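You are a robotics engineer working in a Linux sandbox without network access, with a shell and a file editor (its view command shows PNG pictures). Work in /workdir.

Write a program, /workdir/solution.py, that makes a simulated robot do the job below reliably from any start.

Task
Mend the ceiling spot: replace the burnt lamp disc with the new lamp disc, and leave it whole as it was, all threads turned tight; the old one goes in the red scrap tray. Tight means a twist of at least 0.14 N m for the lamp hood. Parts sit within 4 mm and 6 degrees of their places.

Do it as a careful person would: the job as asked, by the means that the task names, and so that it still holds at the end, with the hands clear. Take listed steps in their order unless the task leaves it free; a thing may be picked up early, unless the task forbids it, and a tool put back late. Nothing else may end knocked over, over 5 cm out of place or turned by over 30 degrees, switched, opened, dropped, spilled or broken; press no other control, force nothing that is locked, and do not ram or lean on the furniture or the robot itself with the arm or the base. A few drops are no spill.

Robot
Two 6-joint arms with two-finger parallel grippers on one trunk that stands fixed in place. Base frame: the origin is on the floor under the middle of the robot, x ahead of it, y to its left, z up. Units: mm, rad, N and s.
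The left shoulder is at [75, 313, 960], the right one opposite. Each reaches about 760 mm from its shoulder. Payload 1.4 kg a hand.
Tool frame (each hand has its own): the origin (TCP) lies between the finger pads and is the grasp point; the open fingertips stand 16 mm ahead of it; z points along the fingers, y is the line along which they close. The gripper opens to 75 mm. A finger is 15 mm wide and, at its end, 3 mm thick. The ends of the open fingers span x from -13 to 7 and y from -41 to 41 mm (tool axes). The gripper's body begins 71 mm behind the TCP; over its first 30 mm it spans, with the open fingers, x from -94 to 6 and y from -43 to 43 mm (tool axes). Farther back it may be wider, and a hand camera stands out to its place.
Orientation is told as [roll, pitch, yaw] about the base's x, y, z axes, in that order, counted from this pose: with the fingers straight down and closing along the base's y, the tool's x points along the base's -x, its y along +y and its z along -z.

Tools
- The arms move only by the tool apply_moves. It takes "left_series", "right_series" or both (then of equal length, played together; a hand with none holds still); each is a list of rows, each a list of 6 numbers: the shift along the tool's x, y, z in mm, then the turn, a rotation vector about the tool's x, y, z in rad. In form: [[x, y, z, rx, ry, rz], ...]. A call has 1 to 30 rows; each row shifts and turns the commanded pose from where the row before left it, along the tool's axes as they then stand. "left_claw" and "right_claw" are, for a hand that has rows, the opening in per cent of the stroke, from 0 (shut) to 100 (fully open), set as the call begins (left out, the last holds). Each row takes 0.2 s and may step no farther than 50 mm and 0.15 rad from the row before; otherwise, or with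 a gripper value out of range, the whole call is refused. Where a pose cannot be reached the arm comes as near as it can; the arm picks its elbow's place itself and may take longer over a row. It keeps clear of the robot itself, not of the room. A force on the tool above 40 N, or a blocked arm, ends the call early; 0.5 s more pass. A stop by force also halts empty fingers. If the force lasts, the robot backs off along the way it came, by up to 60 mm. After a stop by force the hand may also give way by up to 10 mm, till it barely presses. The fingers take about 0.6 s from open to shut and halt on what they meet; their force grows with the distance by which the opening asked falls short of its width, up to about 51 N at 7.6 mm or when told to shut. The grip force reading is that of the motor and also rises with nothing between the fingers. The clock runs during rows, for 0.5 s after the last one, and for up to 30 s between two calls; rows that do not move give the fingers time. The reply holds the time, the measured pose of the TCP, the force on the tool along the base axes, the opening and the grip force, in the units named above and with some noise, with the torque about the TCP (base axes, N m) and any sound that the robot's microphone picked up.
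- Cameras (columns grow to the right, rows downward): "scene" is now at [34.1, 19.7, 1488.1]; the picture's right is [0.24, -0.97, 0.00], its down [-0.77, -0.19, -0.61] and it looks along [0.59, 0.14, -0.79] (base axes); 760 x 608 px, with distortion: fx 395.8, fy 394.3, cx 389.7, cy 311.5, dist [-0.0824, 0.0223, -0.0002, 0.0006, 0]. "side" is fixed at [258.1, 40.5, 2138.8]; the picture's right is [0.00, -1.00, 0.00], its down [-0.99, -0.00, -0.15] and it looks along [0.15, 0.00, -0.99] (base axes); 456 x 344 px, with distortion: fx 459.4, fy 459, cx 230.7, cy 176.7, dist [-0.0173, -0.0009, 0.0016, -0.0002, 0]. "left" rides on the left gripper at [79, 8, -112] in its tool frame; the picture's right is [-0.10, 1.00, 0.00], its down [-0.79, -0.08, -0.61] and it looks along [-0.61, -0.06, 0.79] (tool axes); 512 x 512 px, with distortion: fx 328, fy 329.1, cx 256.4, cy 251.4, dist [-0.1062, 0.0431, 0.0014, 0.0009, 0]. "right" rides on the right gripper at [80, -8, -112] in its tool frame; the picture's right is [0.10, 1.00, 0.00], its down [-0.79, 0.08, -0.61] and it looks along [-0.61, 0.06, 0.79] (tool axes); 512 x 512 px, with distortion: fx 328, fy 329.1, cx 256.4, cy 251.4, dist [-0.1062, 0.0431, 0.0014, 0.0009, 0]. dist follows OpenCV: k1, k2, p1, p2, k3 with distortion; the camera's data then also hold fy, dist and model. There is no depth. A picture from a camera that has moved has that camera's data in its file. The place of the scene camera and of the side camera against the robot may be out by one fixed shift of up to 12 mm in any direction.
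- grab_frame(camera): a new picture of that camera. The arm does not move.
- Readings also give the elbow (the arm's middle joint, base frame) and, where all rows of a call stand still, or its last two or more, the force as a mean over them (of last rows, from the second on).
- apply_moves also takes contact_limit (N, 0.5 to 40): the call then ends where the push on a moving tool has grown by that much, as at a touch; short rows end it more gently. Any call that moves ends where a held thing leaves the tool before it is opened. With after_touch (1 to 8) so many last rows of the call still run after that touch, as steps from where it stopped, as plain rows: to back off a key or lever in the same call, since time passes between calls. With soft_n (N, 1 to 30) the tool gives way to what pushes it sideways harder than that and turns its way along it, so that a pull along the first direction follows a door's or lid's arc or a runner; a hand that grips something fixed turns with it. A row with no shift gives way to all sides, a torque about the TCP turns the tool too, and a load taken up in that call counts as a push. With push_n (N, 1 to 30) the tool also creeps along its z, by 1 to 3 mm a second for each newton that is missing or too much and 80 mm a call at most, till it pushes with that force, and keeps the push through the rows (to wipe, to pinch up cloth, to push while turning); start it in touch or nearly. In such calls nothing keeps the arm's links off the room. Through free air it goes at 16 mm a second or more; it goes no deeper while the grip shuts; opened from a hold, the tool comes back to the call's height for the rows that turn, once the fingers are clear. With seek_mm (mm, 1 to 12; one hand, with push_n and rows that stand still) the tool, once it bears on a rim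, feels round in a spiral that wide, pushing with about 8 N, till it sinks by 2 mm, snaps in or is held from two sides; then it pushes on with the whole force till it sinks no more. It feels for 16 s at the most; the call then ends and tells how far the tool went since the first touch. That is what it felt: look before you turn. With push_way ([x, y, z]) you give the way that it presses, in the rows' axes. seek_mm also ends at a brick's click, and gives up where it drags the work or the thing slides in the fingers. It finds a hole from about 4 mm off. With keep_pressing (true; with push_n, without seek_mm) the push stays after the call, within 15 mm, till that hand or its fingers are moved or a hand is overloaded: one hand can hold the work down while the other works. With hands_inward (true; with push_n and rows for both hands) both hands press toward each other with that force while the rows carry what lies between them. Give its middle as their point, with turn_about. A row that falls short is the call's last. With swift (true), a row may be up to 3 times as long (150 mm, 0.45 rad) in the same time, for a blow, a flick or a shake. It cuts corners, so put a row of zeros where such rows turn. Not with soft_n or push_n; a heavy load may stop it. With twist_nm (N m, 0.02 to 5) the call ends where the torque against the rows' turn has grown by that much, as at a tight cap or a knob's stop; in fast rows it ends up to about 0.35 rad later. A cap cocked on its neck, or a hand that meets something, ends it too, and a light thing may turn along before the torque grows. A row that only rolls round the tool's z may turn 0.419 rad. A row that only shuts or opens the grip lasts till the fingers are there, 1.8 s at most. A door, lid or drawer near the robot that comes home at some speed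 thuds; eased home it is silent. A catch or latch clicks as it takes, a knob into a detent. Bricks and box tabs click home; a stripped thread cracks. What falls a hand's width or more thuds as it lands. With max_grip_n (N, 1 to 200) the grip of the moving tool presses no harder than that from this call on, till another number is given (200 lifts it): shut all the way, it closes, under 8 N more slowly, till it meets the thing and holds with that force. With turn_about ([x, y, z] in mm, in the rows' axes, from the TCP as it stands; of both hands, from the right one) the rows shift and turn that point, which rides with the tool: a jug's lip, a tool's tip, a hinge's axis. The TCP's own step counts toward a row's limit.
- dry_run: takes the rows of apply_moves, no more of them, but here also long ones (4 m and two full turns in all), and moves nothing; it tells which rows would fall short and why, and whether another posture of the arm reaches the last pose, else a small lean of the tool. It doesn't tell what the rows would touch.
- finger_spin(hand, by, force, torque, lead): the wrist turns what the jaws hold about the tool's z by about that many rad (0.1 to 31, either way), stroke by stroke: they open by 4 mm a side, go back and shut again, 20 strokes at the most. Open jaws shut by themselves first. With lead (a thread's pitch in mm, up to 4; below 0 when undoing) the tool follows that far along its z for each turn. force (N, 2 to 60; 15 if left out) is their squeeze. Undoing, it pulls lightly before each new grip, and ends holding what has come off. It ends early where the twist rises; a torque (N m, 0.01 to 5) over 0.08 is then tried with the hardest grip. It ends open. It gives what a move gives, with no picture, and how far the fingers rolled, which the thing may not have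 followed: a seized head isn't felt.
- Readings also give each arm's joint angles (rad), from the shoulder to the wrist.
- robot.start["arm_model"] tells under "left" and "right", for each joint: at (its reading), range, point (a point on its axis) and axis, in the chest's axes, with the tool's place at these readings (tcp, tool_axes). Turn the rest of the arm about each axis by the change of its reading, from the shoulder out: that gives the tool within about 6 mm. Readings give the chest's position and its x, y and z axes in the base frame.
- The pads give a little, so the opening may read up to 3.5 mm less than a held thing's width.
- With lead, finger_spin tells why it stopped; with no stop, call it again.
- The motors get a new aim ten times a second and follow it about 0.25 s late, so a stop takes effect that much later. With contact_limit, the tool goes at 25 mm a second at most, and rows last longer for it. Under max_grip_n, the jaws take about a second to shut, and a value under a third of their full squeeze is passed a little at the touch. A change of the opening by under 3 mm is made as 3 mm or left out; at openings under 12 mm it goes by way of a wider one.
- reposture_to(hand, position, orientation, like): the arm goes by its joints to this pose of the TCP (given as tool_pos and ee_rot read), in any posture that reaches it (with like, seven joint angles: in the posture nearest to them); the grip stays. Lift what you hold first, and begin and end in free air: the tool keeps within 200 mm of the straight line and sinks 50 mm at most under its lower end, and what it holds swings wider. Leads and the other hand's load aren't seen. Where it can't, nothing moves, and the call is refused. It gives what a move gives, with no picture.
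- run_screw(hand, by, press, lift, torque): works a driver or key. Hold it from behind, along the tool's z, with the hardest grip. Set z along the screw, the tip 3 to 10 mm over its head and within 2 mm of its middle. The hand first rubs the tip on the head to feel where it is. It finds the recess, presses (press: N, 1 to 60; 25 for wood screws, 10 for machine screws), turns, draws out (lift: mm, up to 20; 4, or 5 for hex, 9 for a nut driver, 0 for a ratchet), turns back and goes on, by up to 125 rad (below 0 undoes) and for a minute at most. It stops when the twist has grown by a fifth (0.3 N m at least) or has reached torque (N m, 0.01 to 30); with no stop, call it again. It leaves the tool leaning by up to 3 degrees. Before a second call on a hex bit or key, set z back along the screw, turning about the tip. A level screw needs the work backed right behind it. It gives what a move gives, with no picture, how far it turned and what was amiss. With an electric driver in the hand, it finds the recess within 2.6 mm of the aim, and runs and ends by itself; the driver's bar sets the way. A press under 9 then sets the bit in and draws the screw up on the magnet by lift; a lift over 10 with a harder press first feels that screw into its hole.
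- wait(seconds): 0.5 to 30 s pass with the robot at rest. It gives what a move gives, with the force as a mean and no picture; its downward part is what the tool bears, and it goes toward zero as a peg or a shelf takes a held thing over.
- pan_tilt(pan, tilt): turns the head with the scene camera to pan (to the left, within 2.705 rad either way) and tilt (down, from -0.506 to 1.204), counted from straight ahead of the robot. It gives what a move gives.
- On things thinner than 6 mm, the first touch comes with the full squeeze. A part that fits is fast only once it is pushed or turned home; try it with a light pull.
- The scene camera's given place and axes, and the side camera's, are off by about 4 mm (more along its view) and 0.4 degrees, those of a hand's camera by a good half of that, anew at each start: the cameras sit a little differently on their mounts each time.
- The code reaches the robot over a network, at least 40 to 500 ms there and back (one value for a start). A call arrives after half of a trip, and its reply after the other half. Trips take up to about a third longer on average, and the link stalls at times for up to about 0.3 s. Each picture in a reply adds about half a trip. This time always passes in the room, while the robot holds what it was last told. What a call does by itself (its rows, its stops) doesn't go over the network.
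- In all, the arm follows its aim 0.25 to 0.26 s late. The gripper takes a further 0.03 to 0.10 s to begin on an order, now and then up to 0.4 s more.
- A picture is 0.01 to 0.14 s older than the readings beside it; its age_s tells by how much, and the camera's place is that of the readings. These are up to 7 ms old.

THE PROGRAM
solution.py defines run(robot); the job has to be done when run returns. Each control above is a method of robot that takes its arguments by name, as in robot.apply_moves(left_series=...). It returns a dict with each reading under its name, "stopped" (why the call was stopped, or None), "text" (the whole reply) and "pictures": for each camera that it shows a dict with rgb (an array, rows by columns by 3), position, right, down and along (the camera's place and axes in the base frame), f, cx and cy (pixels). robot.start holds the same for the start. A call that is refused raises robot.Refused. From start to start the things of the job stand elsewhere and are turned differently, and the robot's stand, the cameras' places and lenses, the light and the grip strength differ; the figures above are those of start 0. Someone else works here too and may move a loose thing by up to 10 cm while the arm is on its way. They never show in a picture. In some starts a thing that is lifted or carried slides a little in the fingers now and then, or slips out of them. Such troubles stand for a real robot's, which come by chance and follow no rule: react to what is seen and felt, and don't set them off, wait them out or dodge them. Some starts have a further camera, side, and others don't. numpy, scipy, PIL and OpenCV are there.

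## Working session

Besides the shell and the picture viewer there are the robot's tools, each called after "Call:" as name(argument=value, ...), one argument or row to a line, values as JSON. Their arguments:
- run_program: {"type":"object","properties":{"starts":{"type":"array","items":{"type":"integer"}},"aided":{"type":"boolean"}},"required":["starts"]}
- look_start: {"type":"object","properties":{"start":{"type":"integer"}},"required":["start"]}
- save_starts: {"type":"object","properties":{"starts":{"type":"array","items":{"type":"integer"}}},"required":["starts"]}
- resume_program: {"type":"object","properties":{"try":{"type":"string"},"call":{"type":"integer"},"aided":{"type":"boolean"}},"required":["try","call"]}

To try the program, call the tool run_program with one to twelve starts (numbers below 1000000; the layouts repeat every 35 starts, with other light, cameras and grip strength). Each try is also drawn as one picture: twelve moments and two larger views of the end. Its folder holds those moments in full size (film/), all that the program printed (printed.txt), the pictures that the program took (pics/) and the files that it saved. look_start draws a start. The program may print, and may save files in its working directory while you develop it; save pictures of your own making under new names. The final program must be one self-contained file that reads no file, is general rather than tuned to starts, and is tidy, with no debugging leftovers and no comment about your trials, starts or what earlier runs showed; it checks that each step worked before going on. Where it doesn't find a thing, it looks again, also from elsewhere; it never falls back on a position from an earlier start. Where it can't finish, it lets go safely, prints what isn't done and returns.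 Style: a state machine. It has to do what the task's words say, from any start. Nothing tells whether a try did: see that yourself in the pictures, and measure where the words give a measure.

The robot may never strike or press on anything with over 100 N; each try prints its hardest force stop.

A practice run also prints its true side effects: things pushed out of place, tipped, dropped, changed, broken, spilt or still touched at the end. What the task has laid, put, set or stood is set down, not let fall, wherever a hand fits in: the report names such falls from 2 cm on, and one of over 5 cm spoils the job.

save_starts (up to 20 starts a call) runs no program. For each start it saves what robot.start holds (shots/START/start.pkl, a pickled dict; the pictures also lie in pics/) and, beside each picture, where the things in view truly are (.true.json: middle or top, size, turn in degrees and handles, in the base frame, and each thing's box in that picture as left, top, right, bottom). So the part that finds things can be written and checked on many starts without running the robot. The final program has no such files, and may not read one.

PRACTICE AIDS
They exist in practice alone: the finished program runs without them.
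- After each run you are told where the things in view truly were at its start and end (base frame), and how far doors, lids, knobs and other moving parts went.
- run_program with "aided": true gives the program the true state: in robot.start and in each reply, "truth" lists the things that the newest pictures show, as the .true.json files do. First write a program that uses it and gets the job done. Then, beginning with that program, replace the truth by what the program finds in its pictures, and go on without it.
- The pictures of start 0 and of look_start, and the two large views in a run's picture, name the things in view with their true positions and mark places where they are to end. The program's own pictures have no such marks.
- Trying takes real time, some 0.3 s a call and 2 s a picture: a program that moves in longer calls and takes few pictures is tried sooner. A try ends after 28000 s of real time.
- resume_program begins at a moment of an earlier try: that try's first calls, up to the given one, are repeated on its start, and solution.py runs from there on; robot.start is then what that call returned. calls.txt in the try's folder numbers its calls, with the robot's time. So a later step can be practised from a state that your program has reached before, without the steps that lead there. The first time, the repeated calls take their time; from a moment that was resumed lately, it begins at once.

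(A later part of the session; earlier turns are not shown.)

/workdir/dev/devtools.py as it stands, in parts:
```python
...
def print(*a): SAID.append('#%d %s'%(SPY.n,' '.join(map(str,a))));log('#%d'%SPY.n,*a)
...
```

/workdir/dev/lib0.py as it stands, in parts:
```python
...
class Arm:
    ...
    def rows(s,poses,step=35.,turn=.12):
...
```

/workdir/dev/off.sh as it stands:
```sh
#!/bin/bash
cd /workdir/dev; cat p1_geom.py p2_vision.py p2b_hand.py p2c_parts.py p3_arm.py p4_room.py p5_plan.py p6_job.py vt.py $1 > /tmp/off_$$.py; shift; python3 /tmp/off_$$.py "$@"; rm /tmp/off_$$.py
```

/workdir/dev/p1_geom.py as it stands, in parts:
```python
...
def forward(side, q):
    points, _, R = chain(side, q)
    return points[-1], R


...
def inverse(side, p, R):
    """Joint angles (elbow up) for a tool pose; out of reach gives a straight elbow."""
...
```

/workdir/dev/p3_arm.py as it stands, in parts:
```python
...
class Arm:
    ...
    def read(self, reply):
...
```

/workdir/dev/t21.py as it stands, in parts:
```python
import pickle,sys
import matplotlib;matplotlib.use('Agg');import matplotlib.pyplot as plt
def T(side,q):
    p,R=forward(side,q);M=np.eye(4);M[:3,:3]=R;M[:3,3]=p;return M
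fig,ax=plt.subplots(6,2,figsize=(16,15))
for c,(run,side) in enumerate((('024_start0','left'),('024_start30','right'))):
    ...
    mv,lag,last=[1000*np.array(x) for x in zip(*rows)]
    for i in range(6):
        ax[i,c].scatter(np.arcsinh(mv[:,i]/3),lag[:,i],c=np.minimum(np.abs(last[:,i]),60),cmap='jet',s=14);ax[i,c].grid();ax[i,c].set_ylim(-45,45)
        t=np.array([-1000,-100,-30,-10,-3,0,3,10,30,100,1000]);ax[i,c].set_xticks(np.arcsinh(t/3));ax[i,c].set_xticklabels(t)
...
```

```bash
cd /workdir/dev; cat >> vt.py <<'EOF'
def scatter(x,y,c=None,xl=None,yl=None,size=(560,170),xt=(),yt=(),title=''):
    im=np.full((size[1],size[0],3),255,np.uint8);xl=xl or (min(x),max(x));yl=yl or (min(y),max(y))
    X=lambda v:int((v-xl[0])/(xl[1]-xl[0])*(size[0]-40)+30);Y=lambda v:int(size[1]-14-(v-yl[0])/(yl[1]-yl[0])*(size[1]-20))
    for v,l in xt:cv2.line(im,(X(v),0),(X(v),size[1]),(215,215,215));cv2.putText(im,str(l),(X(v)-8,size[1]-2),0,.35,(0,0,0))
    for v in yt:cv2.line(im,(0,Y(v)),(size[0],Y(v)),(215,215,215));cv2.putText(im,str(v),(0,Y(v)),0,.35,(0,0,0))
    for k,(a,b) in enumerate(zip(x,y)):
        col=(0,0,0) if c is None else tuple(int(v) for v in cv2.applyColorMap(np.uint8([[255*min(1,c[k])]]),cv2.COLORMAP_JET)[0,0])
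        cv2.circle(im,(X(a),Y(b)),2,col,-1)
    cv2.putText(im,title,(40,12),0,.45,(0,0,0));return im
EOF
python3 - <<'EOF'
s=open('/workdir/dev/t21.py').read()
s=s.replace("import matplotlib;matplotlib.use('Agg');import matplotlib.pyplot as plt\n","").replace("fig,ax=plt.subplots(6,2,figsize=(16,15))","cols=[]")
s=s[:s.index("    for i in range(6):\n        ax")]+'''    t=[-1000,-100,-30,-10,-3,0,3,10,30,100,1000]
    cols.append(np.vstack([scatter(np.arcsinh(mv[:,i]/3),lag[:,i],np.abs(last[:,i])/60,(-7,7),(-40,40),xt=[(np.arcsinh(v/3),v) for v in t],yt=(-30,-20,-10,0,10,20,30),title='j%d'%i) for i in range(6)]))
cv2.imwrite('/tmp/a.png',np.hstack(cols))
'''
open('/workdir/dev/t21.py','w').write(s)
EOF
./off.sh t21.py
```

```text
(no output)
```

View /tmp/a.png

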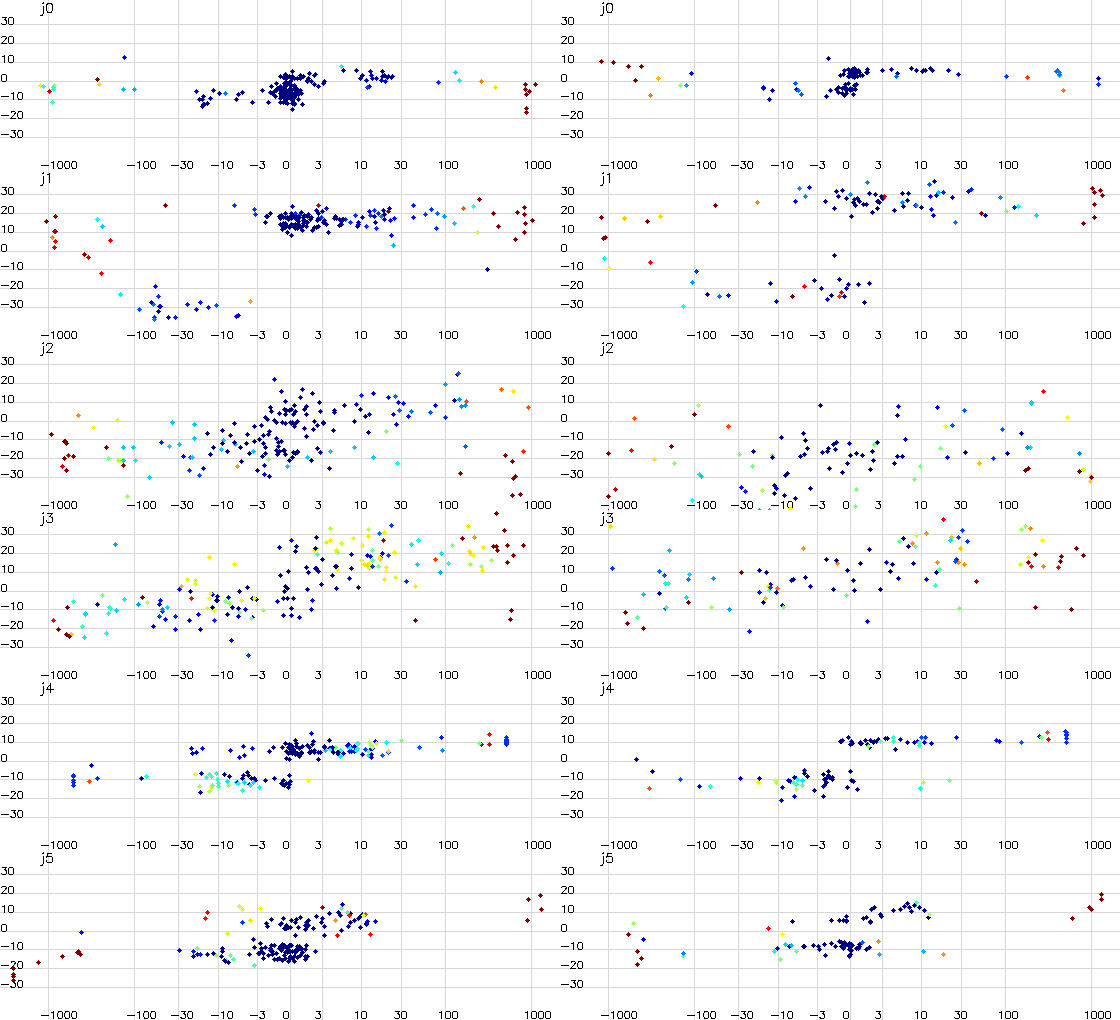

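```bash
cd /workdir/dev; cat > t22.py <<'EOF'
import pickle,sys
def T(side,q):
    p,R=forward(side,q);M=np.eye(4);M[:3,:3]=R;M[:3,3]=p;return M
cols=[]
for c,(run,side) in enumerate((('024_start0','left'),('024_start30','right'))):
    S=pickle.load(open('../runs/%s/sends.pkl'%run,'rb'));L=[s for s in S if s['side']==side]
    C=T(side,L[0]['a0']);rows=[]
    for s in L:
        C=C@np.linalg.inv(T(side,s['a0']))@T(side,s['aims'][-1])
        if s['stop']:break
        if np.abs(s['load']).max()>0 or 'release_hood' in s['by']:continue
        q=inverse(side,C[:3,3],C[:3,:3])
        rows.append((s['m1']-s['m0'],q-s['m1'],s['way'],s['m1']))
    mv,lag,way,m=[1000*np.array(x) for x in zip(*rows)]
    n=len(mv)
    cols.append(np.vstack([scatter(np.arange(n),lag[:,i],0.5+0.5*np.clip(mv[:,i]/8,-1,1),(0,n),(-45,45),size=(700,170),yt=(-30,-20,-10,0,10,20,30),title='j%d'%i) for i in range(4)]+[scatter(m[:,2],lag[:,2],0.5+0.5*np.clip(mv[:,2]/8,-1,1),(600,2900),(-45,45),size=(700,170),yt=(-30,-20,-10,0,10,20,30),title='j2 vs q2'),scatter(lag[:,2],lag[:,3],0.5+0.5*np.clip(mv[:,3]/8,-1,1),(-45,45),(-45,45),size=(700,170),yt=(-30,-20,-10,0,10,20,30),title='j3 vs j2')]))
cv2.imwrite('/tmp/a.png',np.hstack(cols))
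EOF
./off.sh t22.py; sed -n 1,3p ../runs/024_start0/calls.txt | cut -c1-400; python3 - <<'EOF'
import pickle
s=pickle.load(open('/workdir/shots/0/start.pkl','rb'))
print({k:v for k,v in s.items() if k not in('pictures','arm_model','text','truth')})
EOF
```

```text
1 1.6 s apply_moves
2 3.7 s apply_moves
3 4.9 s pan_tilt
{'stopped': None, 'clock': 0.0, 'left_tool_pos': [238.0, 489.4, 978.3], 'left_ee_rot': [0.004, 0.002, 0.01], 'left_ft_force': [0.3, -0.1, 0.1], 'left_ft_torque': [0.03, -0.03, 0.0], 'left_finger_gap': 74.9, 'left_grasp_force': 0.1, 'left_joint angles': [-0.705, 0.075, 0.0, 1.754, 1.312, 1.574, -0.693], 'left_elbow': [90.0, 326.0, 1223.1], 'right_tool_pos': [253.6, -92.0, 1021.8], 'right_ee_rot': [0.009, 0.008, 0.017], 'right_ft_force': [1.7, 0.4, 0.3], 'right_ft_torque': [0.0, 0.01, -0.01], 'right_finger_gap': 74.9, 'right_grasp_force': 0.1, 'right_joint angles': [0.714, 0.182, 0.0, 1.461, 1.499, 1.559, 0.698], 'right_elbow': [111.2, -256.0, 1220.0], 'chest position': [-0.1, 0.2, 959.9], 'chest axes': [[1.0, 0.0, 0.0], [0.0, 1.0, 0.0], [0.0, 0.0, 1.0]], 'head pan, tilt': [0.241, 0.918]}
```

View /tmp/a.png

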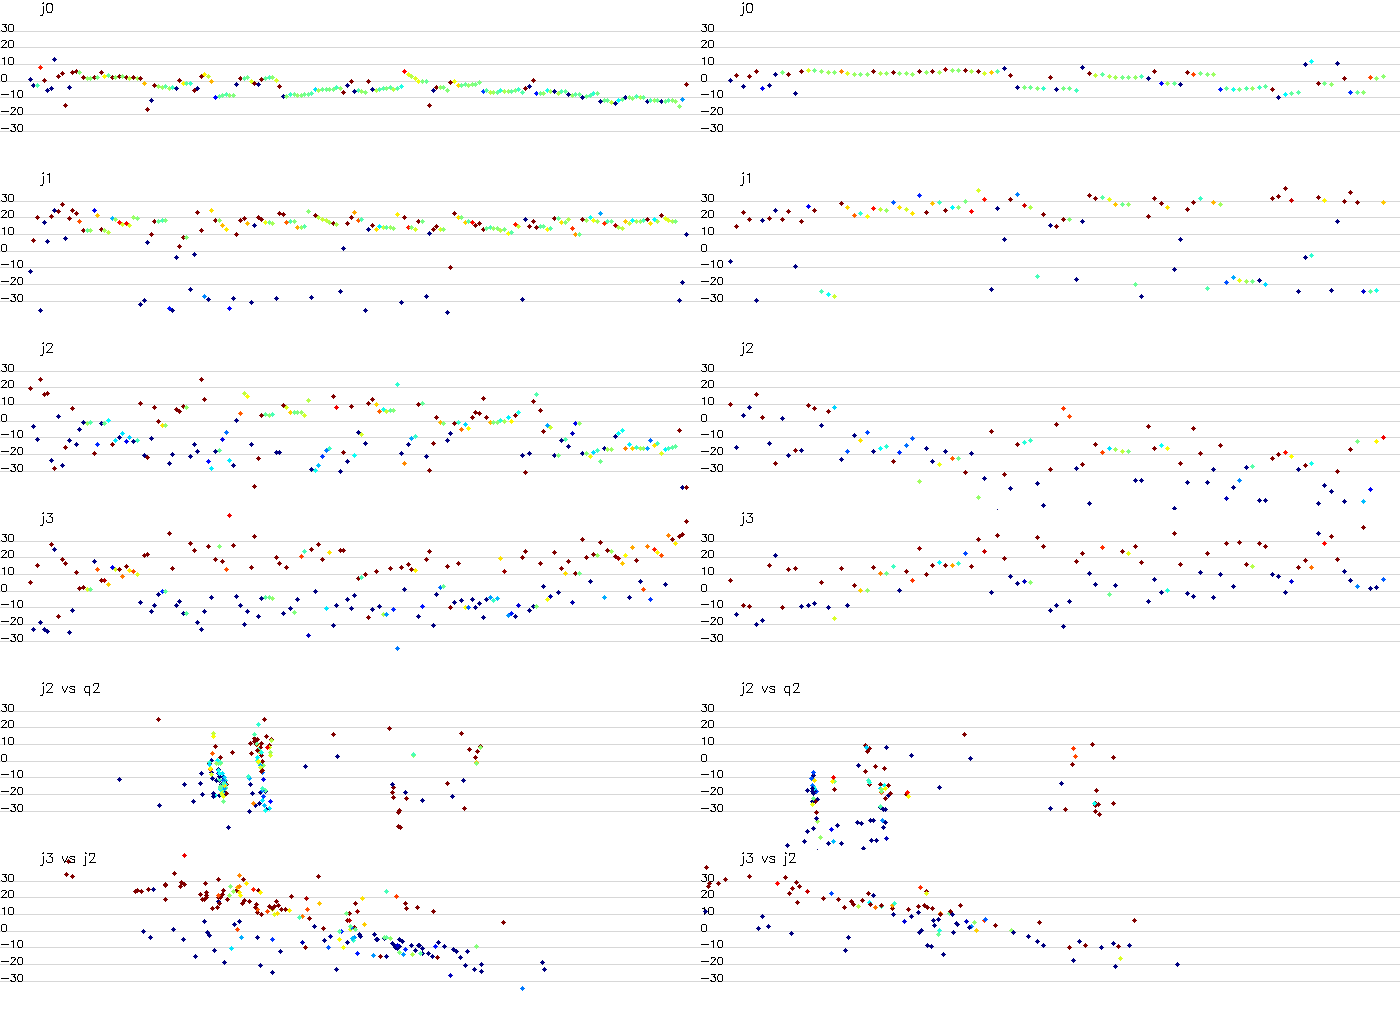

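```bash
cd /workdir/dev; cat > t23.py <<'EOF'
import pickle,sys
np.set_printoptions(precision=0,suppress=True,linewidth=200,formatter={'float':lambda v:'%4.0f'%v})
S=pickle.load(open('../runs/%s/sends.pkl'%sys.argv[1],'rb'))
for s in S:
    if int(sys.argv[2])<=s['n']<=int(sys.argv[3]):
        side=s['side'];dp=forward(side,s['m1'])[0]-forward(side,s['m0'])[0]
        print(s['n'],'%-8s'%[b for b in s['by'] if b not in('follow','move','g')][0][:8],len(s['aims']),'dcmd',1000*(s['aims'][-1]-s['a0']),'dm',1000*(s['m1']-s['m0']),'lag',1000*(s['aims'][-1]-s['m1']),'dp %.1f %.1f %.1f'%tuple(dp))
print(s['band']*1000)
EOF
./off.sh t23.py 024_start0 178 276
```

```text
178 pick     5 dcmd [   0 -105  -49  114    0    0] dm [   1  -59  -27   90    3    1] lag [  -0  -27  -10   12   11    3] dp -0.0 0.1 25.1
179 travel   11 dcmd [ 381  212 -506  338  -33  -30] dm [ 384  161 -507  342  -16  -16] lag [  -3   26  -10   10   -6  -11] dp 153.9 91.3 51.4
181 enter    5 dcmd [ -18   18   60  -81   22    0] dm [ -12   18   32  -51   12   -3] lag [  -6   23   16  -17    4   -8] dp -3.7 -6.9 -15.1
183 steer    2 dcmd [   0    0    0   39  -21    0] dm [   0    5    1   11   -8    2] lag [  -6   18   14   11   -9  -10] dp -2.9 2.8 -2.6
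184 steer    2 dcmd [   0    0    0  -36    0    0] dm [  -1   -1    3  -11   -1   -2] lag [  -5   19   11  -14   -8   -8] dp 1.6 -1.1 -0.2
185 steer    2 dcmd [   0    0    0   -2   -2    0] dm [  -0    0   -0    0   -0   -0] lag [  -5   19   12  -16  -10   -8] dp 0.0 -0.1 -0.0
186 steer    2 dcmd [   0    0    0   -2   -2    0] dm [   0    3   -0  -10   -0    1] lag [  -5   15   12   -8  -12   -9] dp 2.0 -0.5 -1.3
188 steer    2 dcmd [   0    0    0   31    0    0] dm [   0    0    0    5   -0   -1] lag [  -5   15   11   17  -11   -8] dp -1.3 0.6 -0.4
189 steer    2 dcmd [   0    0    0    2    0    0] dm [  -0   -1    1   -1   -0   -0] lag [  -5   15   10   20  -11   -8] dp -0.2 0.0 -0.1
191 enter    4 dcmd [   0   10   10  -57    0    0] dm [  -0    0    1   -7   -1    1] lag [  -5   25   19  -30  -11   -9] dp 1.3 -0.5 -0.2
192 rise     3 dcmd [   0  -68  -58   91    0    0] dm [  -1  -17  -17   39   -0   -1] lag [  -4  -27  -22   22  -10   -8] dp -1.7 0.4 10.7
193 enter    3 dcmd [   0   62   -2  -47    0    0] dm [  -2   12   -2  -22   -4   -2] lag [  -1   24  -20   -5   -6   -7] dp 3.7 -2.1 -4.6
195 steer    2 dcmd [   0    0    0   36   -3    0] dm [   1    1   -3    8    0    1] lag [  -2   23  -17   23   -9   -7] dp -0.9 0.7 0.2
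196 steer    2 dcmd [   0    0    0   12   -3    0] dm [  -0    1   -5   21   -3    1] lag [  -2   22  -12   13   -9   -8] dp -3.1 1.8 0.4
197 steer    2 dcmd [   0    0    0  -32    0    0] dm [  -0    1   -4   -2   -4   -1] lag [  -2   21   -8  -17   -5   -7] dp 1.8 -0.2 0.5
198 steer    2 dcmd [   0    0    0   36   22    0] dm [   0    1   -1    2    7    0] lag [  -2   20   -7   17   10   -7] dp -0.8 -0.9 0.0
200 enter    6 dcmd [   0   19   45  -76    0    0] dm [  -0   19   14  -32   -0   -0] lag [  -1   20   23  -27   10   -7] dp 0.4 -0.2 -11.3
201 claw     1 dcmd [   0    0    0    0    0    0] dm [  -1    1    6  -12    5    0] lag [  -1   19   17  -15    5   -7] dp 0.1 -1.4 -1.6
202 rise     5 dcmd [   0  -93 -102  152    0    0] dm [   0  -51  -65  120    1   -1] lag [  -1  -22  -20   18    4   -6] dp -1.2 0.5 37.0
204 park     13 dcmd [ 861 -832  505  524  -11   24] dm [ 864 -860  501  520   -7    7] lag [  -3    5  -14   22    0   10] dp -217.9 270.2 152.2
207 travel   21 dcmd [-1127 1046 -700 -541   -6   -1] dm [-1129 1035 -694 -512   -5    5] lag [   3   17  -21   -9    6    6] dp 183.6 -391.3 -181.3
209 approach 9 dcmd [  22   85  104 -162  -25    0] dm [  20   79   76 -158  -10   -0] lag [   1   27   12  -18   -6   10] dp 7.5 8.3 -53.7
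211 approach 2 dcmd [ -15    6  -30   -3   23    0] dm [  -8    3   -2  -10    5    1] lag [  -5   27  -15  -11   12   10] dp -1.1 -5.4 -0.9
213 steer    2 dcmd [   0    0    0   36    9    0] dm [  -1    5  -14   25    9    1] lag [  -4   22   -2   -0   12    8] dp -3.0 0.1 0.9
214 claw     1 dcmd [   0    0    0    0    0    0] dm [   0   -1    1   -1    2   -2] lag [  -5   23   -3    0   10   10] dp -0.2 -0.0 -0.0
216 pick     5 dcmd [   0  -88  -41   87    0    0] dm [   0  -32  -38   86    0    3] lag [  -5  -33   -6    1   10    7] dp -1.7 1.5 23.4
217 travel   13 dcmd [ 268 -181  193   21  -26  -28] dm [ 261 -233  175   45  -13  -18] lag [   2   24   10  -17   -3   -4] dp 35.1 121.8 59.3
219 enter    5 dcmd [ -17   17   24  -42   23    0] dm [ -12   15   21  -47    7   -1] lag [  -3   25   14  -12   13   -3] dp 0.1 -7.1 -11.0
221 steer    2 dcmd [   0    0    0   35  -35    0] dm [   1    2    3   13  -12    1] lag [  -3   22   11    9  -10   -4] dp -2.9 3.9 -2.1
222 steer    2 dcmd [   0    0    0  -35   -1    0] dm [  -1   -2    5  -14   -7   -3] lag [  -3   24    7  -12   -4   -1] dp 2.3 -0.1 -0.1
223 steer    2 dcmd [   0    0    0   -3   22    0] dm [  -1    1   -2    1    7    1] lag [  -2   23    8  -16   11   -2] dp -0.4 -1.4 -0.0
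224 steer    2 dcmd [   0    0    0   -4    1    0] dm [   0   -1    1   -4    2    0] lag [  -2   24    7  -16   10   -2] dp 0.4 -0.5 0.0
226 steer    2 dcmd [   0    0    0   40    0    0] dm [  -0    0   -0   12   -1   -0] lag [  -2   23    7   11   11   -2] dp -2.6 1.1 -0.3
227 steer    2 dcmd [   0    0    0  -30  -24    0] dm [   1    0    0   -5   -3    1] lag [  -3   23    7  -14  -10   -3] dp 1.5 0.3 -0.1
229 enter    4 dcmd [   0   10   15  -27    0    0] dm [  -1    2   -1   -4   -0   -1] lag [  -2   31   23  -37  -10   -2] dp 0.9 -0.7 -0.6
230 rise     3 dcmd [   0  -72  -62   95    0    0] dm [  -2  -19  -22   47   -5   -3] lag [  -0  -22  -18   11   -5    1] dp -2.2 0.9 12.8
231 enter    3 dcmd [  14   67   -3  -42   34   24] dm [   6   16    4  -29   15    6] lag [   8   29  -23    0   14   19] dp 4.0 -1.1 -7.4
233 steer    2 dcmd [   0    0    0   29  -37    0] dm [   2    6  -11   14  -19    5] lag [   6   21  -11   15   -3   14] dp 1.3 3.9 0.1
234 steer    2 dcmd [   0    0    0   11   26    0] dm [   1    0   -3   14    9    1] lag [   5   21   -8   12   13   13] dp -2.5 -0.1 0.7
235 steer    2 dcmd [   0    0    0    1    7    0] dm [   2    1   -1    2   13    2] lag [   4   20   -7   12    7   11] dp -0.9 -1.2 -0.2
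237 enter    6 dcmd [   0   16   47  -70    0    0] dm [   2   10   28  -43    2    6] lag [   2   25   12  -16    5    6] dp 0.5 0.5 -11.0
238 claw     1 dcmd [   0    0    0    0    0    0] dm [   0   -0   -0   -6   -0   -2] lag [   2   25   13  -10    5    8] dp 1.4 -0.6 0.2
239 rise     7 dcmd [   0 -108 -182  240    0    0] dm [  -0  -62 -151  211   -0   -0] lag [   2  -21  -19   18    5    8] dp -0.4 0.0 63.3
241 park     12 dcmd [ 854 -800  629  368    0   -0] dm [ 870 -846  648  362    6    5] lag [ -13   24  -35   24   -1    3] dp -225.9 266.8 106.5
244 travel   15 dcmd [-960  406  190 -801   -8   -6] dm [-963  415  169 -754  -21   -4] lag [   0   16   -2  -28   20    7] dp 94.9 -242.0 -147.8
246 approach 8 dcmd [  11  128  114 -216    9  -31] dm [  12  126   98 -234   10  -11] lag [  -2   23    5   -2   19  -10] dp 2.3 0.7 -56.4
248 steer    2 dcmd [   0    0    0    0    9    0] dm [   0    1    3   -4    7    0] lag [  -3   21    6   -5   20  -11] dp -0.9 -0.7 -0.9
249 claw     1 dcmd [   0    0    0    0    0    0] dm [   0    0    0   -0    0    0] lag [  -3   21    6   -4   20  -11] dp 0.0 -0.0 -0.1
251 pick     5 dcmd [   0 -109  -57  121    0    0] dm [   0  -58  -48  108    0   -2] lag [  -3  -30   -4    9   20   -9] dp 1.5 -0.9 26.1
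252 travel   15 dcmd [  87  333 -904  560    2   33] dm [  81  307 -910  586    3   15] lag [   3   -1   -1  -14   19   10] dp 125.8 -23.4 105.9
254 enter    7 dcmd [   1   54   32  -48    0  -29] dm [   2   22   26  -51    1   -8] lag [   2   32   15  -13   18  -12] dp 4.5 -1.5 -15.4
256 steer    2 dcmd [   0    0    0   41  -33    0] dm [   3    3   -1   17  -13   -1] lag [  -1   23   15    9   -2  -11] dp -2.4 4.5 -1.3
257 steer    2 dcmd [   0    0    0  -31   26    0] dm [  -0    0    4   -8    4   -0] lag [  -0   23   11  -13   20  -10] dp 0.5 -1.1 -1.0
258 steer    2 dcmd [   0    0    0   -2   12    0] dm [  -0    3   -3    2   11   -2] lag [   0   21   14  -18   21   -8] dp -0.8 -2.0 -0.4
259 steer    2 dcmd [   0    0    0   -4    0    0] dm [   0   -1    2   -5    2   -2] lag [  -0   21   12  -17   19   -6] dp 0.5 -0.4 -0.2
261 enter    6 dcmd [   0    5   43  -45    0    0] dm [   0    6   37  -49    0    1] lag [  -0   21   18  -13   18   -7] dp 1.8 -0.7 -11.5
262 enter    4 dcmd [   0    8   42  -51    0    0] dm [  -0    9   40  -46   -0   -0] lag [  -0   19   20  -17   19   -7] dp -0.5 0.2 -13.8
263 enter    6 dcmd [   0   24   65  -87    0    0] dm [  -0   22   66  -89    0   -0] lag [  -0   21   19  -14   19   -7] dp 0.2 -0.1 -25.4
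264 enter    3 dcmd [ -10    6   19  -20  -38   27] dm [  -5    9   10  -11  -16    7] lag [  -6   18   28  -23   -3   13] dp -1.0 1.2 -6.6
266 steer    2 dcmd [   0    0    0    0   28    0] dm [  -1   -0   11  -11    5    2] lag [  -5   18   12  -10   21   10] dp -1.2 -0.5 -2.6
267 steer    2 dcmd [   0    0    0   -2   13    0] dm [   1   -1    3   -4   18    3] lag [  -6   19    8   -9   17    7] dp -1.0 -2.2 -0.2
268 steer    2 dcmd [   0    0    0   -3  -33    0] dm [   0    0    0   -1  -17    0] lag [  -6   18    8  -11    0    7] dp 1.4 2.7 -0.4
269 steer    2 dcmd [   0    0    0   -2   21    0] dm [  -0    0    0   -3    6    2] lag [  -6   18    8   -9   16    5] dp 0.2 -1.2 -0.0
271 steer    2 dcmd [   0    0    0   26    6    0] dm [  -1    1   -1    2    0    1] lag [  -5   17   10   15   22    5] dp -0.5 -0.4 -0.1
272 steer    2 dcmd [   0    0    0    0    6    0] dm [   1   -0    1    8    7   -0] lag [  -6   17    9    7   22    5] dp -2.2 0.1 -0.2
273 steer    2 dcmd [   0    0    0  -30    0    0] dm [   0    2   -2   -4    0    1] lag [  -6   15   11  -20   22    4] dp 1.3 -0.4 -0.2
274 steer    2 dcmd [   0    0    0   -5    0    0] dm [  -0   -1    2   -6    0   -0] lag [  -5   16    9  -19   22    4] dp 0.6 -0.5 -0.2
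276 enter    4 dcmd [   0   10   16  -24    0    0] dm [   0    6   13  -22    0    0] lag [  -6   20   13  -20   21    4] dp 0.7 -0.3 -5.3
[   2   23   14   17    9   12]
```

```bash
cd /workdir/dev; cat > t24.py <<'EOF'
import pickle,sys,glob
np.set_printoptions(precision=2,suppress=True,linewidth=200)
E=[]
for f in sorted(glob.glob('../runs/024_start0/v*.pkl')):
    d=pickle.load(open(f,'rb'));p,R,g=d['hand'];E.append(R.T@(d['position']-p))
E=np.array(E);L=E[E[:,1]>0][10:];D=L-np.median(L,0);print(len(L),D.std(0),np.sort(np.linalg.norm(D,axis=1))[-25:])
EOF
./off.sh t24.py; cat ../runs/024_start0/pics/$(ls ../runs/024_start0/pics | grep left.json | head -1); grep -n "mean force" ../runs/024_start0/log.txt | head -3; ls ../runs/024_start0/pics | wc -l; du -sh ../runs; df -h /workdir | tail -1
```

```text
85 [0.2  0.2  0.22] [0.42 0.42 0.43 0.44 0.45 0.46 0.46 0.46 0.47 0.48 0.48 0.48 0.49 0.5  0.51 0.51 0.52 0.54 0.54 0.55 0.55 0.56 0.56 0.6  0.61]
{"position": [158.7, 496.2, 1090.7], "right": [0.086, 0.9963, 0.0011], "down": [0.7893, -0.0688, 0.6101], "along": [0.6079, -0.0516, -0.7923], "f": 328.0, "cx": 256.4, "cy": 251.4, "fy": 329.1, "dist": [-0.1062, 0.0431, 0.0014, 0.0009, 0], "model": "radial", "age_s": 0.076}246
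904M	../runs
/dev/vda        252G  2.5G   79G   3% /
```

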